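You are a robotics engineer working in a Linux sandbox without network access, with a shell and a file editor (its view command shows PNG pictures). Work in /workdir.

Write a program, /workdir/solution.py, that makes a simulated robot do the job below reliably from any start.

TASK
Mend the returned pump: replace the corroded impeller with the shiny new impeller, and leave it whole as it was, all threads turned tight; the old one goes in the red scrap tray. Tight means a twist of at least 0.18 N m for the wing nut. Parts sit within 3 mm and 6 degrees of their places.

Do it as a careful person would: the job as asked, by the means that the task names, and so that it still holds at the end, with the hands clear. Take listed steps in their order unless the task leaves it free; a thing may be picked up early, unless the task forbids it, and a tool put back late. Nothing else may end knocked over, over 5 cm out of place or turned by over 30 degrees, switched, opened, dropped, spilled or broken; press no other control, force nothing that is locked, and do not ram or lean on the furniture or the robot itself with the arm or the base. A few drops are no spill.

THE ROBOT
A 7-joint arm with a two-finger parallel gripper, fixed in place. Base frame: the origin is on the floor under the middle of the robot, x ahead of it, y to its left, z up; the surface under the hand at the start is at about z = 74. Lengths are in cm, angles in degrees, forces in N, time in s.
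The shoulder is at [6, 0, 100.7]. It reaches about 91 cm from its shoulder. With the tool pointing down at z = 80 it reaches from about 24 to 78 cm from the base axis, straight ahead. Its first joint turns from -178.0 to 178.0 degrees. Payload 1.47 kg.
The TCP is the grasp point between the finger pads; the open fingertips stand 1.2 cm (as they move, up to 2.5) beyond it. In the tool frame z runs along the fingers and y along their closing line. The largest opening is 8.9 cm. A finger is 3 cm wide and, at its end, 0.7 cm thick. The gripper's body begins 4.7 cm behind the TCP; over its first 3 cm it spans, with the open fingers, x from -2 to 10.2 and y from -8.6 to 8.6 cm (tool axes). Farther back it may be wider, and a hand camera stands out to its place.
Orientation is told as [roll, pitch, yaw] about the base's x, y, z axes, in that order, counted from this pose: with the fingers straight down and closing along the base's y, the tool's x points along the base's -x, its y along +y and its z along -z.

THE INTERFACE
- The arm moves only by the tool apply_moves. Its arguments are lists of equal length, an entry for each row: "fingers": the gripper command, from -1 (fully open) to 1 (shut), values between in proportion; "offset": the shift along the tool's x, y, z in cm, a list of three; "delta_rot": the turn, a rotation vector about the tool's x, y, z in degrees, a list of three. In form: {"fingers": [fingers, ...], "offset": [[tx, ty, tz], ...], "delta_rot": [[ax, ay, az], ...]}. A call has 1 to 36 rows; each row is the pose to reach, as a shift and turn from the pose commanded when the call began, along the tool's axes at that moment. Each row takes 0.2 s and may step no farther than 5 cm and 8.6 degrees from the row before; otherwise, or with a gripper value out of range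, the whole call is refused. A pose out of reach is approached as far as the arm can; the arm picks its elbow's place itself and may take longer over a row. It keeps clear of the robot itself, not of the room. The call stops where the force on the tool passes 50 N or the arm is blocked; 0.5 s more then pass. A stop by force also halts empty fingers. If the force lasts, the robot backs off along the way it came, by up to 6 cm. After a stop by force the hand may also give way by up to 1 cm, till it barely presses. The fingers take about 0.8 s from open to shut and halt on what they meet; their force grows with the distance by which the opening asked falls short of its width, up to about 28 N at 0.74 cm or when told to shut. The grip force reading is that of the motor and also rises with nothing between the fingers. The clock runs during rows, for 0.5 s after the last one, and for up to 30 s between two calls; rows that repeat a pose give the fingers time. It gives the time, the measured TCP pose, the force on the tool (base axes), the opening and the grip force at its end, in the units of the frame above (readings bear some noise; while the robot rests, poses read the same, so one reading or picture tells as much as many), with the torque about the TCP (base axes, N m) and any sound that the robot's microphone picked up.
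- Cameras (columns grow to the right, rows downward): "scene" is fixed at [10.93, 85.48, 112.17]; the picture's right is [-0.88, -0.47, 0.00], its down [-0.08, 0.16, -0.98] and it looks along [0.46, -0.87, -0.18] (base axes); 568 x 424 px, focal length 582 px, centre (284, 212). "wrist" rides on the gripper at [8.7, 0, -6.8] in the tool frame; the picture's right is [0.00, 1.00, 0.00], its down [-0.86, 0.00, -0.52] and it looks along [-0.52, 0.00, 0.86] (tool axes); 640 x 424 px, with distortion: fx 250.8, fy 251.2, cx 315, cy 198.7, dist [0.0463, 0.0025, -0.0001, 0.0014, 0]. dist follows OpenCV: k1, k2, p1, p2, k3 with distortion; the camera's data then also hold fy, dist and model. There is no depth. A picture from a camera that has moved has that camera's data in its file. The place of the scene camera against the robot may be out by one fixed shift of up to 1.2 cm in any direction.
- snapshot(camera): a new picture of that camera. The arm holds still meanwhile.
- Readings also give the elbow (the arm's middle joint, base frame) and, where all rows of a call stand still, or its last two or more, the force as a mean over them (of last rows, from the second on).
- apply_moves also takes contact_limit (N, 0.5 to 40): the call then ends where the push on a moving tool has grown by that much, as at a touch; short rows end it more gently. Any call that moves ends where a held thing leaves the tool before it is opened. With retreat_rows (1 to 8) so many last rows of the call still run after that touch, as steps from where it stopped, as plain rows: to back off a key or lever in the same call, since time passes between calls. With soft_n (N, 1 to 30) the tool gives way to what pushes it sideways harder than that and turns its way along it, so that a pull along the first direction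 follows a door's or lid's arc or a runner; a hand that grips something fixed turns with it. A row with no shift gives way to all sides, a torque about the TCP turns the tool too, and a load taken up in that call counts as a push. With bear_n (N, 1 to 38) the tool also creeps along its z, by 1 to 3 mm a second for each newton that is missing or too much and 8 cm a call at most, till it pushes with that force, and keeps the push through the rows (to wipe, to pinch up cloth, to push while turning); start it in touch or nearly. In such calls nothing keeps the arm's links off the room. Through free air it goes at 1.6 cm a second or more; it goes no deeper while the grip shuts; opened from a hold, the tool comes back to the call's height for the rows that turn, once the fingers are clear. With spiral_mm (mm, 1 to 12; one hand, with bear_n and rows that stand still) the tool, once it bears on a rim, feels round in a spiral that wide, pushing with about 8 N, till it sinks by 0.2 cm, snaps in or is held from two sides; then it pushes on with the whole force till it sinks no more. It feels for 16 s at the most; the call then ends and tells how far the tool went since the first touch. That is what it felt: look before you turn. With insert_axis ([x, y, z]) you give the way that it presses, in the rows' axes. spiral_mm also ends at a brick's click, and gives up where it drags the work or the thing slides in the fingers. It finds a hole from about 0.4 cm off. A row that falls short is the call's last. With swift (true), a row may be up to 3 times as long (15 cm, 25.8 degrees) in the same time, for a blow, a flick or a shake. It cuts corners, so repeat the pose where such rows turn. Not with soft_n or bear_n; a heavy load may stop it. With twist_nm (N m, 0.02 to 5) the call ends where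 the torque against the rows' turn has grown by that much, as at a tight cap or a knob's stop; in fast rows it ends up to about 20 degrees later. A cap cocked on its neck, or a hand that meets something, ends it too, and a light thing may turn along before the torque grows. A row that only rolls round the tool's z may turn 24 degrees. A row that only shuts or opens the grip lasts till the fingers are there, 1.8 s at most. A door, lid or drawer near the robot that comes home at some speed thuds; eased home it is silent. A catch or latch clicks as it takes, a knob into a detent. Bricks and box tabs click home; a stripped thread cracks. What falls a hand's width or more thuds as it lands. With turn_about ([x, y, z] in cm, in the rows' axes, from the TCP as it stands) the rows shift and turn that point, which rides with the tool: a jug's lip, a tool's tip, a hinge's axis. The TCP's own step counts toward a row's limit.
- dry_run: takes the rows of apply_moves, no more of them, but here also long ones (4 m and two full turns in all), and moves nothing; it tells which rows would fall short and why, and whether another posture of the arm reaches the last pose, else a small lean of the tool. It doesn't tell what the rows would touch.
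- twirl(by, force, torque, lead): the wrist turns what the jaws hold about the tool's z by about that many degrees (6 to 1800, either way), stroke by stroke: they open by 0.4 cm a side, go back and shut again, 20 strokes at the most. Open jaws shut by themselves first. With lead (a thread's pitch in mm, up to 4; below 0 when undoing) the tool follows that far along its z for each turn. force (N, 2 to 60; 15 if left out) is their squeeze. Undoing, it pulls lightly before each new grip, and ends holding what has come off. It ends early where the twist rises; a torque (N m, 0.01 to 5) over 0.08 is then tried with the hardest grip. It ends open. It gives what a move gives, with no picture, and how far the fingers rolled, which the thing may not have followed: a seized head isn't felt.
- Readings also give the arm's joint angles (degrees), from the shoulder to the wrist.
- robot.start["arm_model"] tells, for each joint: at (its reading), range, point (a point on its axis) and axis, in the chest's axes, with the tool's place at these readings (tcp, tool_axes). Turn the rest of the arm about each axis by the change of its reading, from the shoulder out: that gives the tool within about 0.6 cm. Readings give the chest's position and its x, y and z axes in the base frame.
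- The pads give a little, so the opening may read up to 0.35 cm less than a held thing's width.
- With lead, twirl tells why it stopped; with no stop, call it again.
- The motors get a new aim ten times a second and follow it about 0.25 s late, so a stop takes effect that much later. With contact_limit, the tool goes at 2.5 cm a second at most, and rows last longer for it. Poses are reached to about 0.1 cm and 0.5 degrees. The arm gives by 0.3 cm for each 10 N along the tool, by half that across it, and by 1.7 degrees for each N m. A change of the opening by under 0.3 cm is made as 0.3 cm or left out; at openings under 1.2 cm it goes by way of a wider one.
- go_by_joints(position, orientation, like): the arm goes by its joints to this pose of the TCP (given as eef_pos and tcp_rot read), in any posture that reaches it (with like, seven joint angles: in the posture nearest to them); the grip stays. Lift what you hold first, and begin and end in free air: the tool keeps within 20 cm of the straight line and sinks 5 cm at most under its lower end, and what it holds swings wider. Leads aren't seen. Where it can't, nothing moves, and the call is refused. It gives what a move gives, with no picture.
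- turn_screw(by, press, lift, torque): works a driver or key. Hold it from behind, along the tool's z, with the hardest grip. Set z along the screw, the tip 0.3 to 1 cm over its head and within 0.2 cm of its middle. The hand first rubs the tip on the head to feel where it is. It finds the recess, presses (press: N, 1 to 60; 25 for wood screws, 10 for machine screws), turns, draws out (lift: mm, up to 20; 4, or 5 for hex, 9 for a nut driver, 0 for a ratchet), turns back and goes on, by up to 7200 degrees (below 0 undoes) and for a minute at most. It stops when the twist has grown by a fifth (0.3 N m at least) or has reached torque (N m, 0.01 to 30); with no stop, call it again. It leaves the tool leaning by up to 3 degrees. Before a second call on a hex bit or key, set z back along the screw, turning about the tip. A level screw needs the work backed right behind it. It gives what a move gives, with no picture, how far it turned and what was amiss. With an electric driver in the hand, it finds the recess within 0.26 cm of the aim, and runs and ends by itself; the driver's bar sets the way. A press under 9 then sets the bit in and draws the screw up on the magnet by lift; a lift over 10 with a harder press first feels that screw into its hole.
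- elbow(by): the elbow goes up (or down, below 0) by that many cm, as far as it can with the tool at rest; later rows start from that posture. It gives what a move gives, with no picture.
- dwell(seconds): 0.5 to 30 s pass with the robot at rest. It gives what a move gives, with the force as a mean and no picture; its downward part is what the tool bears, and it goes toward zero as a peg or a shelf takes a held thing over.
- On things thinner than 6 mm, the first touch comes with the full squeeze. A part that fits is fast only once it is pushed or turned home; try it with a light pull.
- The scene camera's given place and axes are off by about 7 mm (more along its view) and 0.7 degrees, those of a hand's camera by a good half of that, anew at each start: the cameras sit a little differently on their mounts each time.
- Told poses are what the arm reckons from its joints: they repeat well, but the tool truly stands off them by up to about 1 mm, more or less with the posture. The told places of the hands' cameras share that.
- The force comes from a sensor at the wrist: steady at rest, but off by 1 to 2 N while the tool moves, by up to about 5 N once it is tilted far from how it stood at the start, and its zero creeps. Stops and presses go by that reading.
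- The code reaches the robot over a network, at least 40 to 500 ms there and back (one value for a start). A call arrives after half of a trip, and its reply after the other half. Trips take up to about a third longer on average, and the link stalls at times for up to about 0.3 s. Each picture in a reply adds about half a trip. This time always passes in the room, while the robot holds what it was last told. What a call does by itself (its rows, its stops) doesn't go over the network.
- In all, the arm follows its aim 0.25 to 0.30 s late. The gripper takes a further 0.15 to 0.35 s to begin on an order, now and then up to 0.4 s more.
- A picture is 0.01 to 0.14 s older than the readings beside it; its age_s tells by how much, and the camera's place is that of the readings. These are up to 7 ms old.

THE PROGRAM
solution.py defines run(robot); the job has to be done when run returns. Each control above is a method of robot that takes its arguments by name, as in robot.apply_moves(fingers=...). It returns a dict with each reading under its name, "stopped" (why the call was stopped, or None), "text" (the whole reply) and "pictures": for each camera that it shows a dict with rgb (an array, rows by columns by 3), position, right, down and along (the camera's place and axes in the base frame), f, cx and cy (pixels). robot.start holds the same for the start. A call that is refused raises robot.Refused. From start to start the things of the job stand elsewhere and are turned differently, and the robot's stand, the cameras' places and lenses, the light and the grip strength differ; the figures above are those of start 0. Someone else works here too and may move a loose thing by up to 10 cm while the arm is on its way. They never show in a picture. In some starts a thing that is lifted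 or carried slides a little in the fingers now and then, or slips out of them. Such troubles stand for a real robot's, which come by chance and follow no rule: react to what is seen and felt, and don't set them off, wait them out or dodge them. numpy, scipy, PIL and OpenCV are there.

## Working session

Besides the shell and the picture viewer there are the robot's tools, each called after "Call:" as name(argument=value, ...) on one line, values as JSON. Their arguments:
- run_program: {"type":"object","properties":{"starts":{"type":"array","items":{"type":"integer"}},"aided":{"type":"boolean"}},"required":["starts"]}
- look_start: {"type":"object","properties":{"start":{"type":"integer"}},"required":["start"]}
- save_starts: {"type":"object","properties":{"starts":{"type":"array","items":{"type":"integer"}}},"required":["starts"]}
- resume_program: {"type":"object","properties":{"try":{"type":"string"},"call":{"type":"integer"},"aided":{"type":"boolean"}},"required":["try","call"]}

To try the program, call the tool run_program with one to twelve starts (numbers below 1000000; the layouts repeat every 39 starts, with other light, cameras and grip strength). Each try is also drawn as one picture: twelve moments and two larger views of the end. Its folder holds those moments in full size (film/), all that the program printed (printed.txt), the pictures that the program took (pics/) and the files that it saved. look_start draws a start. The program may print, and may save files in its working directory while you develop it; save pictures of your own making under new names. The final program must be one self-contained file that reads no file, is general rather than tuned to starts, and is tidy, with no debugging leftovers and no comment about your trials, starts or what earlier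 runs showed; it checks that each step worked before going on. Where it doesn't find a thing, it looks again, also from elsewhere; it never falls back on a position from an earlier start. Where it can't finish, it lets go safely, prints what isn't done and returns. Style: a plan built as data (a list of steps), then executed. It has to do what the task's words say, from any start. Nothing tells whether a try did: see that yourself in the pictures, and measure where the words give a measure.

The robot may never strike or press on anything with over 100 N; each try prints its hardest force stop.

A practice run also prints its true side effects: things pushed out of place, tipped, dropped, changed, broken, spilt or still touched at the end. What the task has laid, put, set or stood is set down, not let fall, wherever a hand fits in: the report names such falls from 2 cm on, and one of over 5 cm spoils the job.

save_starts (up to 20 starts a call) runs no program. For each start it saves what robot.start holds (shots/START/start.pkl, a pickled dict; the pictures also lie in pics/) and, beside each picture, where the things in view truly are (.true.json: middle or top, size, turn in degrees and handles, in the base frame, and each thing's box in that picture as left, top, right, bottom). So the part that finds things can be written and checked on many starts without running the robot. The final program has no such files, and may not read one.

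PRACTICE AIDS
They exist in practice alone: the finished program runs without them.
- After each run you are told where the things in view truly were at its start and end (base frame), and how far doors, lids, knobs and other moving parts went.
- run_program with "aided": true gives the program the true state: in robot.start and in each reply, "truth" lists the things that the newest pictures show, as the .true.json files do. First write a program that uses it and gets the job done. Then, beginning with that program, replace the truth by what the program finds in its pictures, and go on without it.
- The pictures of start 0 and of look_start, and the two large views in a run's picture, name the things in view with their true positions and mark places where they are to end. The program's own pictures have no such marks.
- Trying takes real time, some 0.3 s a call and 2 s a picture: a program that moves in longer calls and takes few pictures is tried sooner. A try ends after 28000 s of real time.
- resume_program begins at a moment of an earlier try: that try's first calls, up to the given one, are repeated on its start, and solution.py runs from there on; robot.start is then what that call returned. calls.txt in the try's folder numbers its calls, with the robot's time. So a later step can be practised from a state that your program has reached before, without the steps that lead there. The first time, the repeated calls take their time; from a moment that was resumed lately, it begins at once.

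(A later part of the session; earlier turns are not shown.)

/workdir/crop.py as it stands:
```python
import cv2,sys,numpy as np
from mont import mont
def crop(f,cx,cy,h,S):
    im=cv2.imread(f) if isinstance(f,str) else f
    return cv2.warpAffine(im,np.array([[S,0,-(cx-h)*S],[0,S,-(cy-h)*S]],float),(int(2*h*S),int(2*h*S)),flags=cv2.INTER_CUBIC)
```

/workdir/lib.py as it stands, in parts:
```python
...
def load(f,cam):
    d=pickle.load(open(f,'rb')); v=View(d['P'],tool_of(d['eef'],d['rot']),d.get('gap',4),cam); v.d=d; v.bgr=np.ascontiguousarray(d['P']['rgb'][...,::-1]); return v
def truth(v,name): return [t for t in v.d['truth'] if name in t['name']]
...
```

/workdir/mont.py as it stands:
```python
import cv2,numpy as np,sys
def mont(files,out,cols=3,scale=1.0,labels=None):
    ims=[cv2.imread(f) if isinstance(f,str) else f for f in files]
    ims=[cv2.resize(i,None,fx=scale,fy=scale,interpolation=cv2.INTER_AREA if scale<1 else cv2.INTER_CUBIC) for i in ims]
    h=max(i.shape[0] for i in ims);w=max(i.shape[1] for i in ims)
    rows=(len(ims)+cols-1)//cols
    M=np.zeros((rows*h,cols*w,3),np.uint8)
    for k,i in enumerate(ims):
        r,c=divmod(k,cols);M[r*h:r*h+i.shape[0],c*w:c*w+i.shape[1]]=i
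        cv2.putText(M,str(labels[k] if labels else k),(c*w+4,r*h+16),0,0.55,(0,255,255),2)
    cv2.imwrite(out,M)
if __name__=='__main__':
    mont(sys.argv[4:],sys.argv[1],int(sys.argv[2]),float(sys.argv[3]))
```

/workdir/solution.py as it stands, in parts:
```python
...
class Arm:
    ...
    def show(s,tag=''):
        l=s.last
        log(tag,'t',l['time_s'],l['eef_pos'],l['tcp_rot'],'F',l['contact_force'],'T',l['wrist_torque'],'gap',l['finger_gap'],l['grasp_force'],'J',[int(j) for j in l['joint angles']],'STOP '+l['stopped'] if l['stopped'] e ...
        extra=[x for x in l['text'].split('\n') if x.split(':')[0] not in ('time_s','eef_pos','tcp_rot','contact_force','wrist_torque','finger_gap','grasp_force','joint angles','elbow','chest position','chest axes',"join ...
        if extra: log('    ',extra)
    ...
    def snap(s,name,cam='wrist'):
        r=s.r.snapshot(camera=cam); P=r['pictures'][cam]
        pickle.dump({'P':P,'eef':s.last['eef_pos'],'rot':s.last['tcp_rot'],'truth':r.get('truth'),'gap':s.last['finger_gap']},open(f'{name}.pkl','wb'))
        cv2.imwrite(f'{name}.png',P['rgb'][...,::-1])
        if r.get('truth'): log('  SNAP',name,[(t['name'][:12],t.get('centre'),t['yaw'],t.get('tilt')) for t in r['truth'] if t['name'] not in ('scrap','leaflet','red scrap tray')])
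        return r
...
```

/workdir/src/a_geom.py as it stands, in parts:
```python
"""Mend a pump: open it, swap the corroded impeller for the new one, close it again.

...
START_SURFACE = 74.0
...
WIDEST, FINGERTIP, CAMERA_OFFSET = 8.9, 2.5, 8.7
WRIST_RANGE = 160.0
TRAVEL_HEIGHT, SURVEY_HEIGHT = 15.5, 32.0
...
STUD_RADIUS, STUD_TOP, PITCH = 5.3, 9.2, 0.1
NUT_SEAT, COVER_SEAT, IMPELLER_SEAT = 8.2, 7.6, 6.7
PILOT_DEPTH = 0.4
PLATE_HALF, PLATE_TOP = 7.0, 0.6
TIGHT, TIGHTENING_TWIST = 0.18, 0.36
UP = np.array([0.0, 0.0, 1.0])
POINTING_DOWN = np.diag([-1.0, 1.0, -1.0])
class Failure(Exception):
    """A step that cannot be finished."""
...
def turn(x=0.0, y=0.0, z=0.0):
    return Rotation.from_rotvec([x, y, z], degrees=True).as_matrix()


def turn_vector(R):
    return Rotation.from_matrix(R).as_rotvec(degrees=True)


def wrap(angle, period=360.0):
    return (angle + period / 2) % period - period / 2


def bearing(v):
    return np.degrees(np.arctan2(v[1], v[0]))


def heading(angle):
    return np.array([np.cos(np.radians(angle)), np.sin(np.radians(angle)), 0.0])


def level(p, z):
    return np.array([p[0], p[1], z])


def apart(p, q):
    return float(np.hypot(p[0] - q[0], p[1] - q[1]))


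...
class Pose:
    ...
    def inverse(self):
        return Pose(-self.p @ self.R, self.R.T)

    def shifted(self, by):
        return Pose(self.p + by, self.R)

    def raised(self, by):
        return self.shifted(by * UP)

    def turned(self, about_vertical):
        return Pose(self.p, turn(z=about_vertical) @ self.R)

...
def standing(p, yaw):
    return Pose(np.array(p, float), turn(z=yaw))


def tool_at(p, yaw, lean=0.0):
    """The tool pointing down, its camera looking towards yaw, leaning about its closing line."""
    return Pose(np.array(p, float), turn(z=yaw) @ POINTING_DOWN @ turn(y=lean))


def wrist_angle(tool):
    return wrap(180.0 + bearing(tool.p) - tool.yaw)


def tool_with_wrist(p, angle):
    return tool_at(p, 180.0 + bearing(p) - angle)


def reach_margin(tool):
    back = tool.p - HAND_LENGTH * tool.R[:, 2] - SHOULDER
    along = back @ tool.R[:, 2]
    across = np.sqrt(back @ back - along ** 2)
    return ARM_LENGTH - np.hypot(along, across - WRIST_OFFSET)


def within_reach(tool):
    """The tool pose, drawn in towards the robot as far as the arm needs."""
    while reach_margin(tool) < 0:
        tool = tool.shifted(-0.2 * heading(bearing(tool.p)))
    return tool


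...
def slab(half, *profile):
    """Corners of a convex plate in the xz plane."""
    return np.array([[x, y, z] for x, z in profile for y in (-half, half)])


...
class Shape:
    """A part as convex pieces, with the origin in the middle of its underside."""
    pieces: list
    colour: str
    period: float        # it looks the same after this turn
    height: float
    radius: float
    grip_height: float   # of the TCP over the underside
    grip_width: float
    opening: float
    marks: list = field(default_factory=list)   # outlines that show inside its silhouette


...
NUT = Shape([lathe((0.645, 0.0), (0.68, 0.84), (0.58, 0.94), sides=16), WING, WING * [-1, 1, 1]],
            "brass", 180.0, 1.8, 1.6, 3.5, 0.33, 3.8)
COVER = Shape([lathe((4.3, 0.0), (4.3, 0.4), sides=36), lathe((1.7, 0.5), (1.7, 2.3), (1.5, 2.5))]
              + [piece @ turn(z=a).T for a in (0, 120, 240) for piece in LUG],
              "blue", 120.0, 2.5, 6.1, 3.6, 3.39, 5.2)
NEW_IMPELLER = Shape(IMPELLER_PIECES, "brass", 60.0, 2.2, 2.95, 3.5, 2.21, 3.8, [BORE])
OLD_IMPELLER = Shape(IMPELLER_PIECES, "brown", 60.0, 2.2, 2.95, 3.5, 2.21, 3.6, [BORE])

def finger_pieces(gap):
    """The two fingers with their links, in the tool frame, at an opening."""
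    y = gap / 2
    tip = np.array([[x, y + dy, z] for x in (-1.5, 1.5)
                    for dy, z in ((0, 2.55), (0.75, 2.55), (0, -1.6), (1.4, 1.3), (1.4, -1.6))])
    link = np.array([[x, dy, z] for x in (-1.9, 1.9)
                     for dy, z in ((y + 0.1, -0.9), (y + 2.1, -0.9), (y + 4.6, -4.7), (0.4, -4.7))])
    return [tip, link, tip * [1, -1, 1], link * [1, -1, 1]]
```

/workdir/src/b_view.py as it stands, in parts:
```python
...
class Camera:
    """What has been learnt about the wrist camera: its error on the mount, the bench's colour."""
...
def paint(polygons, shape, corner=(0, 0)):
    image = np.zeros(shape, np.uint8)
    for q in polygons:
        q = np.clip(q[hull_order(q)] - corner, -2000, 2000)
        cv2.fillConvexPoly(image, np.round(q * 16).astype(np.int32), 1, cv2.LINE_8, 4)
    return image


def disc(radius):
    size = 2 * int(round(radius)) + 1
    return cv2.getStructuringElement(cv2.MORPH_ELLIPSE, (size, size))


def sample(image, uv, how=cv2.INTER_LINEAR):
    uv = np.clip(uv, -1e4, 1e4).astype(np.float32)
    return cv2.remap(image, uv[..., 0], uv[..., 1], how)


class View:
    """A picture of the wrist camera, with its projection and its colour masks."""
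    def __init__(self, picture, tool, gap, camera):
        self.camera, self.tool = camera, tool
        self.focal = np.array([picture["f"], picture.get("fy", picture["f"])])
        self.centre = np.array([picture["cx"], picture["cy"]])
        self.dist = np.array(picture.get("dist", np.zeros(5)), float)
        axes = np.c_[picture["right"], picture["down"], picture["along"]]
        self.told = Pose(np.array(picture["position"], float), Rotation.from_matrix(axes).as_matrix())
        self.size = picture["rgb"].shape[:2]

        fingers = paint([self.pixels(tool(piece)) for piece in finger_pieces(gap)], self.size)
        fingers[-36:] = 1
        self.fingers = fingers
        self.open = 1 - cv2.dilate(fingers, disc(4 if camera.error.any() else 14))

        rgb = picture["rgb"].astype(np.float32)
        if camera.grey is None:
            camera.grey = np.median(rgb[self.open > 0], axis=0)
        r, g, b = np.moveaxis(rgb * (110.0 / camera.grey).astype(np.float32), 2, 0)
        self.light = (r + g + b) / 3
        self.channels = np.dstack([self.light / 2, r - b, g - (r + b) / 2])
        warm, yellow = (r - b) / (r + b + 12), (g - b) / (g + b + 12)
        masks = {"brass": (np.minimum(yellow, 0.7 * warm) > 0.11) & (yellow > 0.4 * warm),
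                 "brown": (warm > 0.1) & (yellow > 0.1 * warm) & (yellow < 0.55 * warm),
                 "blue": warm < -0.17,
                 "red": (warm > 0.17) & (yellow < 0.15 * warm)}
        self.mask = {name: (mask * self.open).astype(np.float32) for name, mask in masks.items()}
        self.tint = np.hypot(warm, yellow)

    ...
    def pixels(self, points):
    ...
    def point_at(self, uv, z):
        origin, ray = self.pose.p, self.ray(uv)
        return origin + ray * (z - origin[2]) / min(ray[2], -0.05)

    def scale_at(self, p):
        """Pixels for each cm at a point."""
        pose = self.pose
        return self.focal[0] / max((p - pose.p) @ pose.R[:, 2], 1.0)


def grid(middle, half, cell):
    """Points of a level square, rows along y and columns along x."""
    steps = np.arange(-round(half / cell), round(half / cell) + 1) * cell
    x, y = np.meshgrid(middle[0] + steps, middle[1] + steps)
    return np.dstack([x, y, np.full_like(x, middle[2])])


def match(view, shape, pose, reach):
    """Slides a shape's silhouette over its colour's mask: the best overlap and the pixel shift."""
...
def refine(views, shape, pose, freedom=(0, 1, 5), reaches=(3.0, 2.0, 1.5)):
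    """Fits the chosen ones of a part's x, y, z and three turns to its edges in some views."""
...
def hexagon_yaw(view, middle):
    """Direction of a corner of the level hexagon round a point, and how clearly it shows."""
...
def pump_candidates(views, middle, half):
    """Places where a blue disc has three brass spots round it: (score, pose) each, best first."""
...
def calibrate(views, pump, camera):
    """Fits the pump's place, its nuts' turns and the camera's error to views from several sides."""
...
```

View /workdir/v/a.png

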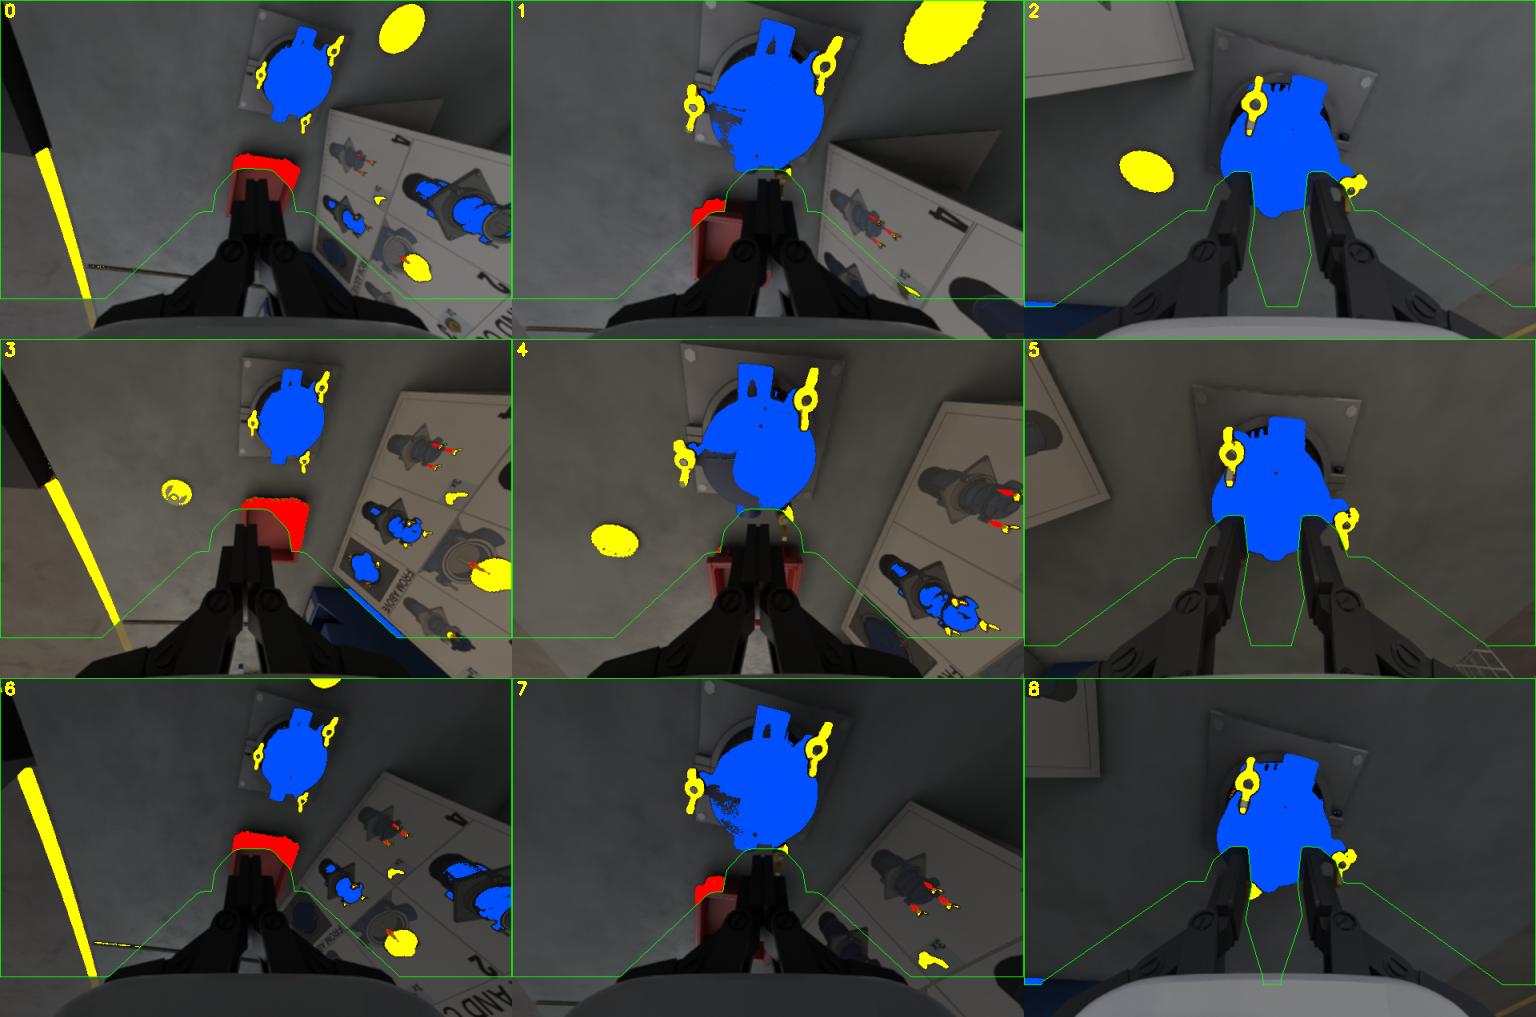

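```bash
cd /workdir/src && python3 - <<'E'
import re
s=open('a_geom.py').read()
s=s.replace("((y + 0.1, -0.9), (y + 2.1, -0.9), (y + 4.6, -4.7), (0.4, -4.7))","((y + 0.1, -0.9), (y + 1.6, -0.9), (y + 3.4, -4.7), (0.4, -4.7))")
s=s.replace("""    grip_height: float   # of the TCP over the underside
    grip_width: float
    opening: float
""","""    grip_height: float = 0.0   # of the TCP over the underside
    grip_width: float = 0.0
    opening: float = 0.0
""")
s=s.replace('''

def finger_pieces''','''TRAY = Shape([np.r_[slab(5.5, (-7.0, 0.0), (7.0, 0.0)), slab(6.0, (-7.5, 4.0), (7.5, 4.0))]],
             "red", 180.0, 4.0, 9.6)
TRAY_FLOOR = 0.4


def finger_pieces''')
s+='''

def hand_points(gap):
    """Points all round the hand, in the tool frame."""
    y = gap / 2
    layers = ((2.55, -1.5, 1.5, y + 0.8), (1.0, -1.5, 1.5, y + 1.4), (-1.5, -1.9, 1.9, y + 2.0),
              (-4.7, -2.0, 10.2, y + 4.2), (-8.0, -4.5, 10.2, y + 4.2))
    return np.array([[x, side, z] for z, back, front, half in layers
                     for x in np.linspace(back, front, 5) for side in np.linspace(-half, half, 5)])
'''
open('a_geom.py','w').write(s)
s=open('b_view.py').read()
s=s.replace('"blue": warm < -0.17','"blue": warm < -0.12')
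open('b_view.py','w').write(s)
E
cat > c_bench.py <<'E'


def recognise(view, shape, z, accept):
    """All parts of a shape that stand at height z in a view: (score, pose) each."""
    mask = cv2.morphologyEx(view.mask[shape.colour], cv2.MORPH_CLOSE, disc(2)).astype(np.uint8)
    _, _, stats, centres = cv2.connectedComponentsWithStats(mask)
    found = []
    for stat, centre in zip(stats[1:], centres[1:]):
        p = level(view.point_at(centre, z + shape.height / 2), z)
        scale = view.scale_at(p)
        area = paint(view.outlines(shape.pieces, standing(p, 0.0)), view.size).sum()
        if not (0.3 * area < stat[cv2.CC_STAT_AREA] < 2.5 * area and accept(p)):
            continue
        found.append(best_match(view, shape, standing(p, 0.0), 0.6 * shape.radius * scale))
    return [(score, pose) for score, pose in found if score > 0.55]


def best_match(view, shape, pose, reach):
    """The turn and place near a pose at which a shape covers its colour best: (score, pose)."""
    turns = [0.0] if shape.marks else np.arange(-shape.period / 2, shape.period / 2, 7.5)
    score, shift, pose = max((match(view, shape, pose.turned(a), reach) + (pose.turned(a),) for a in turns),
                             key=lambda trial: trial[0])
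    middle = pose(shape.height / 2 * UP)
    return score, pose.shifted(view.point_at(view.pixels(middle) + shift, middle[2]) - middle)


class BenchMap:
    """Where the bench has been seen bare, and how far its free room reaches."""
    HALF, CELL = 50.0, 0.5

    def __init__(self, middle):
        self.middle = middle
        self.points = grid(middle, self.HALF, self.CELL)
        self.from_middle = np.linalg.norm(self.points - middle, axis=2)
        self.bare = np.zeros(self.from_middle.shape, bool)
        self.low = self.from_middle < 12.0
        self.room = np.zeros(self.bare.shape, np.float32)

    def bare_in(self, view):
        light = cv2.GaussianBlur(np.log(view.light + 10), (0, 0), 1.2)
        slope = np.hypot(cv2.Sobel(light, cv2.CV_32F, 1, 0), cv2.Sobel(light, cv2.CV_32F, 0, 1)) / 8
        plain = (slope < 0.016) & (cv2.blur(view.tint, (5, 5)) < 0.075) & (view.open > 0)
        plain = cv2.morphologyEx(plain.astype(np.uint8), cv2.MORPH_OPEN, disc(3))
        labels = cv2.connectedComponents(plain, connectivity=4)[1].astype(np.float32)
        labels = sample(labels, view.pixels(self.points), cv2.INTER_NEAREST).astype(int)
        seed = self.bare if self.bare.any() else np.abs(self.from_middle - 12.0) < 2.0
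        share = np.bincount(labels[seed], minlength=labels.max() + 1) / np.maximum(np.bincount(labels.ravel()), 1)
        counts = np.bincount(labels[seed], minlength=labels.max() + 1)
        share[0] = counts[0] = 0
        return (labels > 0) & ((labels == counts.argmax()) | (share[labels] > 0.7))

    def add(self, view):
        self.bare |= self.bare_in(view)
        uv = view.pixels(self.points)
        self.low |= (sample(view.mask["red"], uv) > 0.5)
        region = cv2.morphologyEx((self.bare | self.low).astype(np.uint8), cv2.MORPH_CLOSE, disc(4))
        outlines = cv2.findContours(region, cv2.RETR_EXTERNAL, cv2.CHAIN_APPROX_SIMPLE)[0]
        region = cv2.drawContours(np.zeros_like(region), [max(outlines, key=cv2.contourArea)], 0, 1, -1)
        self.room = self.distances(region) - self.distances(1 - region)

    def distances(self, region):
        return cv2.distanceTransform(region.astype(np.uint8), cv2.DIST_L2, 5) * self.CELL

    def value(self, layer, points):
        cells = (np.atleast_2d(points)[:, :2] - self.middle[:2] + self.HALF) / self.CELL
        column, row = np.clip(np.round(cells).astype(int), 0, len(layer) - 1).T
        return layer[row, column]
E
cat > d_arm.py <<'E'


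# ---------------------------------------------------------------- the arm

class Dropped(Failure):
    """The held part is no longer between the fingers."""


class Arm:
    """Moves of the tool, given in the base frame."""

    def __init__(self, robot):
        self.robot, self.reading = robot, robot.start
        self.camera = Camera()
        self.pose = self.measured
        self.opening = self.gap

    @property
    def measured(self):
        R = Rotation.from_euler("xyz", self.reading["tcp_rot"], degrees=True).as_matrix()
        return Pose(np.array(self.reading["eef_pos"], float), R @ POINTING_DOWN)

    @property
    def gap(self):
        return self.reading["finger_gap"]

    def follow(self, poses, **guards):
        """Runs through poses, one a row. Tells whether a guard or a force stopped it."""
        fingers = float(np.clip(1 - 2 * self.opening / WIDEST, -1, 1))
        for first in range(0, len(poses), 36):
            part = poses[first:first + 36]
            rows = [self.pose.inverse() @ pose for pose in part]
            self.reading = self.robot.apply_moves(
                fingers=[fingers] * len(rows), offset=[row.p.tolist() for row in rows],
                delta_rot=[turn_vector(row.R).tolist() for row in rows], **guards)
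            stop, text = self.reading["stopped"] or "", self.reading["text"]
            if "row's line" in stop:
                way, gone = part[-1].p - self.pose.p, self.measured.p - self.pose.p
                share = np.clip(gone @ way / max(way @ way, 1e-9), 0, 1)
                self.pose = Pose(self.pose.p + share * way, part[int(share * (len(part) - 1))].R)
            elif stop or "bear_n" in guards or "out of reach" in text:
                self.pose = self.measured
            else:
                self.pose = part[-1]
            if "left the tool" in stop:
                raise Dropped("a part left the fingers")
            if stop:
                return True
        return False

    def move(self, goal, step=3.0, rest=1, **guards):
        """A straight move, the wrist turning the way that keeps it inside its range."""
        start = self.pose
        spin = wrap(bearing(goal.p) - bearing(start.p)) - (wrist_angle(goal) - wrist_angle(start))
        lean = turn_vector(start.R.T @ turn(z=-spin) @ goal.R)
        count = max(1, int(np.ceil(max(np.linalg.norm(goal.p - start.p) / step,
                                       (abs(spin) + np.linalg.norm(lean)) / 8.0))))
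        shares = [(i + 1) / count for i in range(count)] + [1.0] * rest
        return self.follow([Pose(start.p + t * (goal.p - start.p), turn(z=t * spin) @ start.R @ turn(*(t * lean)))
                            for t in shares], **guards)

    def lower(self, by, limit=2.5, step=0.12):
        """Goes down till it touches; tells whether it did."""
        return self.move(self.pose.raised(-by), step=step, rest=0, contact_limit=limit)

    def roll(self, angle, step=22.5, **guards):
        count = max(1, int(np.ceil(abs(angle) / step)))
        return self.follow([self.pose.turned(-angle * (i + 1) / count) for i in range(count)], **guards)

    def bear(self, force, **guards):
        return self.follow([self.pose] * 5, bear_n=force, insert_axis=(-UP @ self.pose.R).tolist(), **guards)

    def grip(self, opening):
        self.opening = opening
        self.follow([self.pose])

    def swing_to(self, goal):
        """Goes by the joints, into the posture with the elbow up."""
        angles = Rotation.from_matrix(goal.R @ POINTING_DOWN).as_euler("xyz", degrees=True)
        self.reading = self.robot.go_by_joints(
            position=goal.p.tolist(), orientation=angles.tolist(),
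            like=[float(bearing(goal.p)), 20, 0, 90, 0, 70, float(wrist_angle(goal))])
        self.pose = self.measured if self.reading["stopped"] else goal
        self.follow([self.pose])

    def straighten(self):
        if abs(self.reading["joint angles"][2]) > 25:
            self.reading = self.robot.elbow(by=15)

    def look(self):
        picture = self.robot.snapshot(camera="wrist")["pictures"]["wrist"]
        return View(picture, self.measured, self.gap, self.camera)
E
cat > e_job.py <<'E'


# ---------------------------------------------------------------- the job

@dataclass(eq=False)
class Part:
    name: str
    shape: Shape
    pose: Pose = None      # where it was last seen or left
    home: Pose = None      # its place on the pump
    hold: Pose = None      # its pose in the tool frame, while it is held
    mounted: bool = False


class Job:
    def __init__(self, robot):
        self.arm = Arm(robot)
        self.bench = START_SURFACE
        self.pump = self.map = None
        self.nuts = [Part(f"wing nut {k + 1}", NUT, mounted=True) for k in range(3)]
        self.cover = Part("cover", COVER, mounted=True)
        self.old = Part("corroded impeller", OLD_IMPELLER, mounted=True)
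        self.new = Part("new impeller", NEW_IMPELLER)
        self.tray = Part("scrap tray", TRAY)
        self.parts = self.nuts + [self.cover, self.old, self.new, self.tray]
        self.hub_top = None

    # -- getting about

    def above(self, tool, height=TRAVEL_HEIGHT):
        return within_reach(Pose(level(tool.p, max(tool.p[2], self.bench + height)), tool.R))

    def rise(self):
        if self.arm.pose.p[2] < self.bench + TRAVEL_HEIGHT - 0.5:
            self.arm.move(self.above(self.arm.pose), rest=0)

    def travel(self, tool):
        """Up, across, and down again with a guard."""
        arm = self.arm
        if apart(arm.pose.p, tool.p) > 1.0 or abs(wrap(arm.pose.yaw - tool.yaw)) > 10:
            self.rise()
            if arm.move(self.above(tool)):
                raise Failure("the arm met something on its way")
            arm.straighten()
        self.descend(tool)

    def descend(self, tool):
        arm = self.arm
        if tool.p[2] < arm.pose.p[2] - 0.3 and arm.move(tool, step=0.5, contact_limit=5):
            raise Failure("the hand met something on its way down")
        if np.linalg.norm(arm.pose.p - tool.p) > 0.01:
            arm.move(tool)

    def look_at(self, spot, height=TRAVEL_HEIGHT, side=None):
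        """A picture from above, with the spot a little ahead of the camera."""
        side = side or (1 if wrist_angle(self.arm.pose) > 0 else -1)
        tool = tool_with_wrist(level(spot, self.bench + height), 90.0 * side)
        self.travel(within_reach(tool.shifted((CAMERA_OFFSET - 0.3 * height) * heading(tool.yaw))))
        return self.arm.look()

    def clearance(self, tool, part):
        """How far the open hand stays from the pump and the other parts, and from unknown room."""
        points = tool(hand_points(part.shape.opening))
        x, y, z = self.pump.inverse()(points).T
        top = NUT_SEAT + 2.4 if self.cover.mounted else STUD_TOP
        gaps = [np.maximum(np.hypot(x, y) - 6.5, z - top),
                np.maximum(np.hypot(x, y) - 1.3 * PLATE_HALF, z - PLATE_TOP)]
        for other in self.parts:
            if other is not part and other.pose and not other.mounted:
                x, y, z = other.pose.inverse()(points).T
                side = (np.abs(np.maximum(np.abs(x) - 7.0, np.abs(y) - 5.5)) - 0.5 if other is self.tray
                        else np.hypot(x, y) - other.shape.radius)
                gaps.append(np.maximum(side, z - other.shape.height))
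        return np.min(gaps), self.map.value(self.map.room, points).min()

    def easiest(self, tools, part):
        """Of some tool poses, the one that the arm reaches with the most room round the hand."""
        def cost(tool):
            near, room = (9.0, 9.0) if part.mounted else self.clearance(tool, part)
            wrist = wrist_angle(tool)
            return (10 * max(0, 1.2 - near) + max(0, 3 - room) + 0.15 * (180 - tool.tilt)
                    + 0.01 * max(0, abs(wrist) - 100) + 0.002 * abs(wrist - wrist_angle(self.arm.pose)))

        tools = [tool for tool in tools
                 if abs(wrist_angle(tool)) < WRIST_RANGE and reach_margin(tool.raised(2.0)) > 0]
        if not tools:
            raise Failure(f"the {part.name} is out of reach")
        return min(tools, key=cost)

    def probe(self, p, expected):
        """The height of a top, felt with the shut fingertips."""
        arm = self.arm
        self.rise()
        arm.grip(0.0)
        self.travel(self.above(tool_with_wrist(p, np.copysign(90.0, wrist_angle(arm.pose)))))
        if not arm.lower(arm.pose.p[2] - FINGERTIP - expected - 1.0, limit=4, step=0.4):
            if not arm.lower(4.0, step=0.08):
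                raise Failure("nothing was felt where the pump's top should be")
        top = arm.measured.p[2] - FINGERTIP + 0.04
        arm.move(arm.pose.raised(0.6), rest=0)
        return top

    # -- finding things

    def find_pump(self):
        arm = self.arm
        arm.grip(0.0)
        height = max(arm.pose.p[2], self.bench + SURVEY_HEIGHT)
        for direction in (0, -45, 45, -90, 90):
            arm.swing_to(tool_with_wrist(level(54 * heading(direction), height), 150.0))
            arm.camera.grey = None
            middle = level(60 * heading(direction), self.bench)
            for _, guess in pump_candidates([arm.look()], middle, 36.0):
                if self.measure_pump(guess):
                    return
        raise Failure("no pump was seen")

    def measure_pump(self, guess):
        arm = self.arm

        def view_from(back, ahead, height, wrist):
            tool = tool_with_wrist(guess.p - back * heading(bearing(guess.p)) + height * UP, wrist)
            self.travel(within_reach(tool.shifted(ahead * heading(tool.yaw))))
            return arm.look()

        arm.camera.grey = None
        far = [view_from(6, 2, SURVEY_HEIGHT, wrist) for wrist in (90, -90)]
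        found = pump_candidates(far, guess.p, 6.0)
        if not found:
            return False
        guess = found[0][1]
        near = [view_from(back, 4, TRAVEL_HEIGHT + 0.5, wrist)
                for back, wrist in ((9, -90), (0, -90), (0, 0), (0, 90), (9, 90))]
        knob = COVER_SEAT + COVER.height
        for felt in (False, True):
            if felt:
                self.bench = self.probe(guess.p, self.bench + knob) - knob
            fit = calibrate(far + near, standing(level(guess.p, self.bench), guess.yaw), arm.camera)
            if not fit or fit[2] < 0.5:
                arm.camera.error = np.zeros(6)
                self.rise()
                return False
            guess = fit[0]
        self.pump = guess
        for nut, pose in zip(self.nuts, fit[1]):
            nut.pose = nut.home = pose
        self.cover.pose = self.cover.home = self.pump.raised(COVER_SEAT)
        self.map = BenchMap(self.pump.p)
        for view in far + near:
            self.map.add(view)
        for part in (self.new, self.tray):
            part.pose = next(filter(None, (self.spot(view, part) for view in far + near)), None)
        return True

    def spot(self, view, part):
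        """The part's pose, if a view shows it on the bench."""
        others = [other.pose.p for other in self.parts if other is not part and other.pose
                  and other.shape.colour == part.shape.colour and not other.mounted]

        def accept(p):
            return (self.map.value(self.map.room, p)[0] > 0 and apart(p, self.pump.p) > 6.0
                    and all(apart(p, q) > 2.0 for q in others))

        found = [pose for _, pose in recognise(view, part.shape, self.bench, accept)]
        near = (part.pose or self.pump).p
        return min(found, key=lambda pose: apart(pose.p, near), default=None)

    def locate(self, part):
        """Looks for a part where it was last, then from other places all round."""
        looks = [(part.pose.p, TRAVEL_HEIGHT, None)] if part.pose else []
        middle = (part.pose or self.pump).p
        for direction, distance in ((0, 0), (90, 20), (-90, 20), (180, 18)):
            spot = middle + distance * heading(bearing(middle) + direction)
            looks += [(spot, SURVEY_HEIGHT, side) for side in (1, -1)]
        for spot, height, side in looks:
            view = self.look_at(spot, height, side)
            self.map.add(view)
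            pose = self.spot(view, part)
            if pose and (height > TRAVEL_HEIGHT or apart(pose.p, spot) > 4.0):
                part.pose = pose
                view = self.look_at(pose.p, TRAVEL_HEIGHT + 2 * part.shape.height)
                pose = self.spot(view, part)
            if pose:
                part.pose = pose
                return view
        raise Failure(f"the {part.name} was not found")

    def look_round(self):
        for part in (self.tray, self.new):
            if not part.pose:
                self.locate(part)

    def measure(self, view, part):
        """Brings a standing part's pose up to date from a close view; tells whether it is there."""
        shape = part.shape
        score, pose = best_match(view, shape, part.pose, 1.0 * view.scale_at(part.pose.p))
        if shape.marks:
            pose = standing(pose.p, hexagon_yaw(view, pose(shape.height * UP))[0])
        pose, quality = refine([view], shape, pose)
        if score < 0.5 or quality < 0.5:
            return False
        part.pose = pose.turned(wrap(pose.yaw - part.pose.yaw, shape.period) - (pose.yaw - part.pose.yaw))
        return True

    # -- handling

    def grasps(self, part):
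        shape, pose = part.shape, part.pose
        yaws = (0, 180) if shape is NUT else range(0, 360, 15)
        return [tool_at(pose.p + (shape.grip_height + 0.02 * abs(lean)) * UP, pose.yaw + yaw, lean)
                for yaw in yaws for lean in (0, -8, 8, -16, 16, -24, 24)]

    def close_on(self, part):
        """Shuts the fingers on a part and notes how it lies in them."""
        arm = self.arm
        arm.grip(0.0)
        if abs(arm.gap - part.shape.grip_width) > 0.2:
            arm.grip(part.shape.opening)
            return False
        hold = arm.pose.inverse() @ part.pose
        part.hold = Pose(hold.p * [1, 0, 1], hold.R)
        return True

    def pick_up(self, part):
        arm = self.arm
        for _ in range(5):
            self.rise()
            arm.grip(part.shape.opening)
            self.locate(part)
            tool = self.easiest(self.grasps(part), part)
            self.travel(within_reach(tool.raised(4.0)))
            if not self.measure(arm.look(), part):
                continue
            nearest = sorted(self.grasps(part), key=lambda g: np.linalg.norm(g.R - tool.R))[0]
            self.descend(nearest.raised(2.5))
            self.descend(nearest)
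            if self.close_on(part):
                return self.lift(part)
        raise Failure(f"the {part.name} could not be picked up")

    def lift(self, part):
        self.arm.move(self.arm.pose.raised(1.5), step=0.5)
        part.mounted = False
        self.check_hold(part)

    def check_hold(self, part):
        if self.arm.gap < part.shape.grip_width - 0.2:
            raise Dropped(f"the {part.name} left the fingers")
        self.arm.look()

    def tool_for(self, part, poses):
        return self.easiest([pose @ part.hold.inverse() for pose in poses], part)

    def let_go(self, part):
        part.pose, part.hold = self.arm.measured @ part.hold, None
        self.arm.grip(part.shape.opening)
        self.arm.move(within_reach(self.arm.pose.raised(4.0)))

    def free_spot(self, part):
        """A bare place near the pump where the hand has room."""
        bench, points = self.map, self.map.points
        radius = part.shape.radius
        space = np.minimum(bench.distances(bench.bare) - radius, bench.from_middle - 13.0 - radius / 2)
        for other in self.parts:
            if other is not part and other.pose and not other.mounted:
                space = np.minimum(space, np.linalg.norm(points - level(other.pose.p, self.bench), axis=2)
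                                   - other.shape.radius - radius - 1.0)
        out = np.hypot(points[..., 0], points[..., 1])
        cost = (bench.from_middle + 10 * np.maximum(0, 3.5 - space) + 2 * np.maximum(0, 14 - bench.room)
                + np.maximum(0, 52 - out) + 3 * np.maximum(0, out - 70))
        best = np.unravel_index(cost.argmin(), cost.shape)
        if space[best] < 1.0:
            raise Failure(f"there is no room on the bench for the {part.name}")
        return points[best]

    def set_down(self, part, spot):
        arm = self.arm
        yaw = (arm.pose @ part.hold).yaw
        tool = self.tool_for(part, [standing(spot, yaw + a) for a in range(0, 360, 15)])
        self.travel(tool.raised(1.5))
        self.check_hold(part)
        if not arm.lower(2.5):
            raise Failure(f"the {part.name} did not touch down")
        self.let_go(part)
        part.pose = standing(level(part.pose.p, spot[2]), part.pose.yaw)

    def park(self, part):
        self.set_down(part, self.free_spot(part))
        self.measure(self.arm.look(), part)

    def carry(self, part, take, put):
        """Takes a part and puts it somewhere; finds it again if it is lost on the way."""
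        for _ in range(6):
            try:
                if not part.hold:
                    (take if part.mounted else self.pick_up)(part)
                if put(part) is not False:
                    return
            except Dropped:
                if part.hold:
                    part.pose, part.hold = self.arm.measured @ part.hold, None
                self.arm.look()
        raise Failure(f"the {part.name} kept slipping from the fingers")

    # -- the nuts

    def regrip_nut(self, wrist, rise=0.0):
        """Opens the fingers, turns the wrist back to an angle, and shuts them on the wings."""
        arm = self.arm
        arm.grip(NUT.opening)
        arm.roll(wrist - wrist_angle(arm.pose))
        if rise:
            arm.move(arm.pose.raised(rise), rest=0)
        arm.grip(0.0)
        if abs(arm.gap - NUT.grip_width) > 0.2:
            raise Failure("the fingers missed a nut's wings")

    def comes_off(self):
        """A light pull on the held nut; the hand goes back if the thread still holds."""
        arm = self.arm
        start = arm.pose
        if not arm.move(start.raised(0.8), step=0.08, rest=0, contact_limit=3):
            return True
        arm.move(start)
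        return False

    def unscrew(self, nut):
        arm = self.arm
        self.rise()
        arm.grip(NUT.opening)
        tool = tool_at(nut.pose.p + NUT.grip_height * UP, nut.pose.yaw)
        wrist = wrap(wrist_angle(tool) - 60.0, 180.0) + 60.0
        self.travel(tool_with_wrist(tool.p, wrist))
        if not self.close_on(nut):
            raise Failure(f"the fingers missed {nut.name}")
        for stroke in range(24):
            angle = wrist_angle(arm.pose) + 90.0
            arm.roll(-angle)
            if stroke >= 10 and self.comes_off():
                nut.hold = Pose(np.array([0, 0, NUT.grip_height]), POINTING_DOWN)
                return self.lift(nut)
            self.regrip_nut(90.0, PITCH * angle / 360)
        raise Failure(f"{nut.name} does not come off")

    def screw_on(self, nut):
        arm = self.arm
        start = level(nut.home.p, self.bench + STUD_TOP - PILOT_DEPTH)
        yaw = nut.home.yaw + 33.0
        tools = [standing(start, yaw + a) @ nut.hold.inverse() for a in (0, 180)]
        tool = min(tools, key=lambda tool: abs(wrist_angle(tool) + 70.0))
        self.travel(tool.raised(1.2))
        self.check_hold(nut)
        arm.lower(1.6, limit=2, step=0.06)
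        if arm.measured.p[2] > tool.p[2] + 0.2:
            arm.bear(5, spiral_mm=3)
        if abs(arm.measured.p[2] - tool.p[2]) > 0.2:
            arm.move(arm.pose.raised(1.5), step=0.5)
            self.park(nut)
            return False
        arm.move(Pose(level(arm.pose.p, tool.p[2] - 0.08), tool.R))
        arm.roll(90.0 - wrist_angle(arm.pose))
        self.regrip_nut(-90.0, -PITCH / 2)
        arm.roll(180.0)
        if self.comes_off():
            return False
        nut.mounted, nut.hold = True, None
        self.tighten(nut)

    def tighten(self, nut):
        arm = self.arm
        for _ in range(20):
            self.regrip_nut(-90.0, -PITCH / 2)
            if arm.roll(180.0, twist_nm=0.12):
                if arm.roll(150.0 - wrist_angle(arm.pose), step=2.5,
                            twist_nm=max(0.05, TIGHTENING_TWIST - arm.reading["wrist_torque"][2])):
                    break
                arm.roll(90.0 - wrist_angle(arm.pose))
        else:
            raise Failure(f"{nut.name} does not get tight")
        nut.pose = standing(nut.home.p, arm.measured.yaw)
        arm.grip(NUT.opening)
        arm.move(within_reach(arm.pose.raised(3.0)))
        arm.look()

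    # -- the cover and the impellers

    def pull_off(self, part):
        arm = self.arm
        self.rise()
        arm.grip(part.shape.opening)
        tool = tool_with_wrist(part.home.p + part.shape.grip_height * UP, np.copysign(90.0, wrist_angle(arm.pose)))
        self.travel(tool)
        if not self.close_on(part):
            raise Failure(f"the fingers missed the {part.name}")
        if arm.move(tool.raised(2.2), step=0.06):
            raise Failure(f"the {part.name} is stuck")
        self.lift(part)

    def inspect_shaft(self):
        hub = self.pump.p + (IMPELLER_SEAT + OLD_IMPELLER.height) * UP
        self.hub_top = self.probe(hub, hub[2])
        tool = tool_with_wrist(hub + 4.5 * UP, np.copysign(90.0, wrist_angle(self.arm.pose)))
        self.travel(tool.shifted(7.5 * heading(tool.yaw)))
        yaw, clearness = hexagon_yaw(self.arm.look(), hub)
        self.old.pose = self.old.home = self.new.home = standing(self.pump.p + IMPELLER_SEAT * UP, yaw)

    def scrap(self, part):
        self.locate(self.tray)
        self.set_down(part, self.tray.pose.p + TRAY_FLOOR * UP)
        self.arm.look()

    def seat(self, part, turns, entry, force):
        """Lowers the held part over its studs or its shaft; tells whether it went in."""
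        arm = self.arm
        part.mounted = True
        tool = self.tool_for(part, [part.home.turned(a) for a in turns])
        part.mounted = False
        self.travel(tool.raised(entry + 0.8))
        self.check_hold(part)
        arm.lower(entry + 1.2, limit=4, step=0.1)
        if arm.measured.p[2] > tool.p[2] + 0.3:
            arm.bear(force, spiral_mm=4)
        if arm.measured.p[2] > tool.p[2] + entry - 0.7:
            arm.move(tool.raised(entry + 1.0), step=0.1)
            self.park(part)
            return False
        self.let_go(part)
        part.pose, part.mounted = part.home, True
        return True

    def press_home(self, part, top, force):
        arm = self.arm
        for push in (force, 36.0):
            self.probe(part.home.p, top)
            arm.lower(1.0)
            arm.bear(push)
            arm.move(arm.pose.raised(1.5), step=0.5)
            if abs(self.probe(part.home.p, top) - top) < 0.15:
                return
        raise Failure(f"the {part.name} does not sit down in its place")

    def fit_impeller(self, part):
        if not self.seat(part, range(0, 360, 60), 1.7, 20):
            return False
        self.press_home(part, self.hub_top, 20)

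    def fit_cover(self, part):
        if not self.seat(part, [0], STUD_TOP - COVER_SEAT, 8):
            return False
        self.press_home(part, part.home.p[2] + COVER.height, 10)

    def withdraw(self):
        self.rise()
        self.look_at(self.pump.p - 10 * heading(bearing(self.pump.p)), SURVEY_HEIGHT)


def plan(job):
    """The steps in order: (what it is, what does it, its arguments)."""
    return [
        ("find the pump", job.find_pump, ()),
        ("find the new impeller and the scrap tray", job.look_round, ()),
        *[(f"take off {nut.name}", job.carry, (nut, job.unscrew, job.park)) for nut in job.nuts],
        ("take off the cover", job.carry, (job.cover, job.pull_off, job.park)),
        ("see how the impeller sits", job.inspect_shaft, ()),
        ("put the corroded impeller in the scrap tray", job.carry, (job.old, job.pull_off, job.scrap)),
        ("fit the new impeller", job.carry, (job.new, job.pull_off, job.fit_impeller)),
        ("put the cover back", job.carry, (job.cover, job.pull_off, job.fit_cover)),
        *[(f"screw on {nut.name}", job.carry, (nut, job.unscrew, job.screw_on)) for nut in job.nuts],
        ("take the hand clear", job.withdraw, ()),
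    ]


def run(robot):
    job = Job(robot)
    steps = plan(job)
    for index, (name, action, arguments) in enumerate(steps):
        try:
            action(*arguments)
        except (Failure, robot.Refused) as trouble:
            print(f"Stopped at '{name}': {trouble}.")
            print("Not done: " + "; ".join(step[0] for step in steps[index:]) + ".")
            return
    print("The pump is mended.")
E
cat > z_dev.py <<'E'


# ================= practice wrapper =================
import pickle, traceback, time, functools
np.set_printoptions(precision=2, suppress=True, linewidth=200)
_log = open('log.txt', 'w')
def log(*a):
    _log.write(' '.join(str(x) for x in a) + '\n'); _log.flush()
_S = dict(job=None, n=0, snap=0, stack=[], truth=None)
def _fmt(x):
    if isinstance(x, Pose): return f'P({x.p[0]:.2f},{x.p[1]:.2f},{x.p[2]:.2f} y{wrap(x.yaw):.1f} t{min(x.tilt,180-x.tilt) if x.tilt>150 else x.tilt:.1f})'
    if isinstance(x, Part): return x.name
    if isinstance(x, (tuple, list)): return '[' + ','.join(map(_fmt, x[:4])) + ']'
    if isinstance(x, (float, np.floating)): return f'{x:.2f}'
    if isinstance(x, (np.ndarray, int, bool, np.bool_, str)) or x is None: return str(x)
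    return '.'
class _Robot:
    def __init__(s, r): s.r = r; s.start = r.start; s.Refused = r.Refused; s.last = r.start
    def __getattr__(s, name):
        def call(**kw):
            l = getattr(s.r, name)(**kw); _S['n'] += 1
            if name == 'snapshot':
                k = _S['snap']; _S['snap'] += 1; job = _S['job']; P = l['pictures'][kw['camera']]
                held = [p for p in job.parts if p.hold]
                pickle.dump(dict(P=P, eef=s.last['eef_pos'], rot=s.last['tcp_rot'], gap=s.last['finger_gap'], truth=l.get('truth'), stack=list(_S['stack']),
                                 error=job.arm.camera.error, grey=job.arm.camera.grey, bench=job.bench, pump=job.pump and (job.pump.p, job.pump.R),
                                 poses={p.name: (p.pose.p, p.pose.R) for p in job.parts if p.pose},
                                 held=held and (held[0].name, held[0].hold.p, held[0].hold.R)), open(f'p{k:03d}.pkl', 'wb'))
                T = [(t['name'][:6], t.get('centre'), t['yaw'], t.get('tilt')) for t in l.get('truth') or [] if 'leaflet' not in t['name']]
                log(f'    #{_S["n"]} SNAP p{k:03d}', *T)
                return l
            s.last = l
            extra = [x for x in l['text'].split('\n') if x.split(':')[0] not in ('time_s','eef_pos','tcp_rot','contact_force','wrist_torque','finger_gap','grasp_force','joint angles','elbow','chest position','chest axes','mean force',"joints allow a turn about the tool's z of") and not x.startswith('stopped in')]
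            g = {k: (round(v, 2) if isinstance(v, float) else v) for k, v in kw.items() if k not in ('fingers', 'offset', 'delta_rot', 'insert_axis', 'like', 'position', 'orientation')}
            log(f'    #{_S["n"]}', name[:5], len(kw.get('fingers', [])), g or '', 't', l['time_s'], l['eef_pos'], l['tcp_rot'], 'F', l['contact_force'], 'T', l['wrist_torque'][2], 'gap', l['finger_gap'], l['grasp_force'],
                'J', [int(j) for j in l['joint angles']], ('STOP ' + l['stopped'][11:60]) if l['stopped'] else '', extra or '')
            return l
        return call
def _trace(f, name, method=True):
    @functools.wraps(f)
    def g(*a, **k):
        d = len(_S['stack']); _S['stack'].append(name)
        if method: log('>' * (d + 1), name, *map(_fmt, a[1:]))
        try: r = f(*a, **k)
        except BaseException as e:
            log('!' * (d + 1), name, repr(e)); raise
        finally: _S['stack'].pop()
        if r is not None or name == 'measure': log('<' * (d + 1), name, _fmt(r), *[_fmt(x.pose) for x in a[1:] if isinstance(x, Part) and x.pose])
        return r
    return g
for _n, _f in list(vars(Job).items()):
    if callable(_f) and _n not in ('__init__', 'above', 'rise', 'clearance', 'grasps', 'descend', 'travel', 'regrip_nut', 'tool_for', 'look_at'): setattr(Job, _n, _trace(_f, _n))
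for _n in ('calibrate', 'refine', 'hexagon_yaw', 'best_match', 'pump_candidates'): globals()[_n] = _trace(globals()[_n], _n, False)
_init = Job.__init__
def _init2(s, robot): _init(s, robot); _S['job'] = s
Job.__init__ = _init2
_run = run
def run(robot):
    try: _run(_Robot(robot))
    except Exception: log(traceback.format_exc()); print(traceback.format_exc()[-600:])
E
cd /workdir && cat > build.sh <<'E'
#!/bin/sh
# build.sh dev | final
cd /workdir
if [ "$1" = final ]; then cat src/[a-y]_*.py > solution.py; else cat src/[a-z]_*.py > solution.py; fi
python3 -m py_compile solution.py && wc -l solution.py
E
chmod +x build.sh && ./build.sh dev && cat > t4.py <<'E'
from lib import *
C=pickle.load(open('cams.pkl','rb')); ims=[]
for s in range(12):
    cam=Camera(*C[s]); t=time.time()
    V=[load(f'runs/011_start{s}/{n}.pkl',cam) for n in ['S1','S2','C1','C2','C3']]
    pump=pump_candidates(V[:2],np.array([60,0,74.]),50)[0][1]
    M=BenchMap(pump.p)
    for v in V: M.add(v)
    im=sample(V[0].bgr,V[0].pixels(M.points))//2+sample(V[1].bgr,V[1].pixels(M.points))//2
    im[M.bare]=im[M.bare]//2+np.array([0,90,0],np.uint8)
    im[abs(M.room)<0.6]=(0,255,255); ims.append(im[::-1].copy())
    acc=lambda p: M.value(M.room,p)[0]>0 and apart(p,pump.p)>6
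    print(s,truth(V[0],'shiny') and truth(V[0],'shiny')[0]['centre'],[[(round(a,2),*b.p[:2].round(1).tolist()) for v in V for a,b in recognise(v,sh,74.,acc)][:3] for sh in (NEW_IMPELLER,TRAY,NUT)],round(time.time()-t,1))
mont(ims,'v/a.png',4,1.8)
E
OMP_NUM_THREADS=1 python3 t4.py
```

```text
1185 solution.py
0 [70.1, 5.8, 75.1] [[(0.88, 70.3, 5.7), (0.58, 70.2, 5.3), (0.96, 70.2, 5.8)], [(0.93, 67.9, -29.4), (0.6, 66.9, -23.8)], [(0.68, 72.4, -9.3), (0.6, 23.4, 30.4), (0.64, 72.2, -0.9)]] 0.7
1 [76.1, 24.3, 75.1] [[(0.89, 75.9, 24.1), (0.92, 76.0, 24.2), (0.96, 76.0, 24.2)], [(0.97, 62.6, -8.8)], [(0.63, 66.6, 10.9), (0.65, 66.8, 22.5), (0.66, 67.5, 19.8)]] 0.7
2 [51.5, 9.3, 75.1] [[(0.96, 51.5, 9.4), (0.96, 51.4, 9.5), (0.94, 51.4, 9.4)], [(0.92, 73.3, -13.9), (0.87, 72.1, -13.0)], [(0.66, 77.1, 6.0), (0.64, 77.0, 17.9), (0.63, 77.4, 15.1)]] 0.8
3 [64.4, 17.4, 75.1] [[(0.91, 64.4, 17.3), (0.92, 64.4, 17.5)], [(0.92, 68.4, -24.4), (0.76, 66.5, -22.3)], [(0.69, 72.3, -4.2), (0.66, 72.4, 7.6), (0.67, 72.3, 4.5)]] 0.9
4 [42.4, -11.7, 75.1] [[(0.62, 42.6, -11.4), (0.86, 42.7, -11.4), (0.87, 42.5, -11.6)], [(0.92, 63.1, -19.2), (0.87, 62.3, -18.2)], [(0.64, 67.3, 1.1), (0.66, 67.3, 13.1), (0.65, 67.5, 9.9)]] 0.8
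5 [59.0, 23.7, 75.1] [[(0.92, 59.1, 23.5), (0.94, 59.1, 23.7)], [(0.92, 62.4, -13.9)], [(0.66, 66.8, 5.7), (0.64, 66.9, 17.9), (0.66, 67.6, 14.4)]] 0.8
6 [63.9, 15.9, 75.1] [[(0.92, 63.9, 15.7), (0.9, 63.8, 15.8), (0.92, 63.8, 16.1)], [(0.8, 73.5, -23.8), (0.59, 71.9, -18.9)], [(0.66, 77.1, -4.8), (0.67, 77.2, 7.2), (0.67, 77.3, 4.5)]] 0.7
7 [41.3, 25.9, 75.1] [[(0.93, 41.4, 26.2), (0.91, 41.3, 26.3), (0.91, 41.4, 26.2)], [(0.68, 62.9, -11.6), (0.88, 62.5, -13.8)], [(0.64, 67.1, 6.2), (0.66, 67.1, 17.6), (0.67, 67.6, 14.9)]] 0.8
8 [68.1, -29.2, 75.1] [[(0.92, 68.2, -29.2), (0.97, 68.0, -29.2), (0.83, 67.9, -29.2)], [(0.62, 44.0, -52.0), (0.97, 41.9, -54.2)], [(0.68, 58.6, -43.0), (0.64, 66.9, -34.7), (0.77, 67.0, -31.3)]] 0.7
9 [72.7, -6.5, 75.1] [[(0.93, 72.8, -6.4), (0.93, 72.8, -6.4), (0.93, 72.7, -6.3)], [(0.95, 63.5, -28.9), (0.57, 62.0, -23.6)], [(0.66, 67.5, -9.5), (0.67, 67.4, 2.4), (0.56, 18.4, 34.1)]] 0.6
10 [78.8, 13.3, 75.1] [[(0.92, 78.9, 13.2), (0.96, 78.9, 13.4), (0.98, 79.0, 13.2)], [(0.89, 68.1, -19.4), (0.73, 66.5, -17.6)], [(0.67, 72.3, 0.9), (0.67, 72.2, 12.8), (0.65, 72.6, 9.8)]] 0.8
11 [66.9, 21.6, 75.1] [[(0.88, 66.6, 21.4), (0.97, 66.7, 21.7)], [(0.72, 63.3, -23.4), (0.64, 61.4, -19.6)], [(0.64, 66.9, -4.7), (0.64, 67.0, 7.2), (0.67, 67.2, 4.6)]] 0.7
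```

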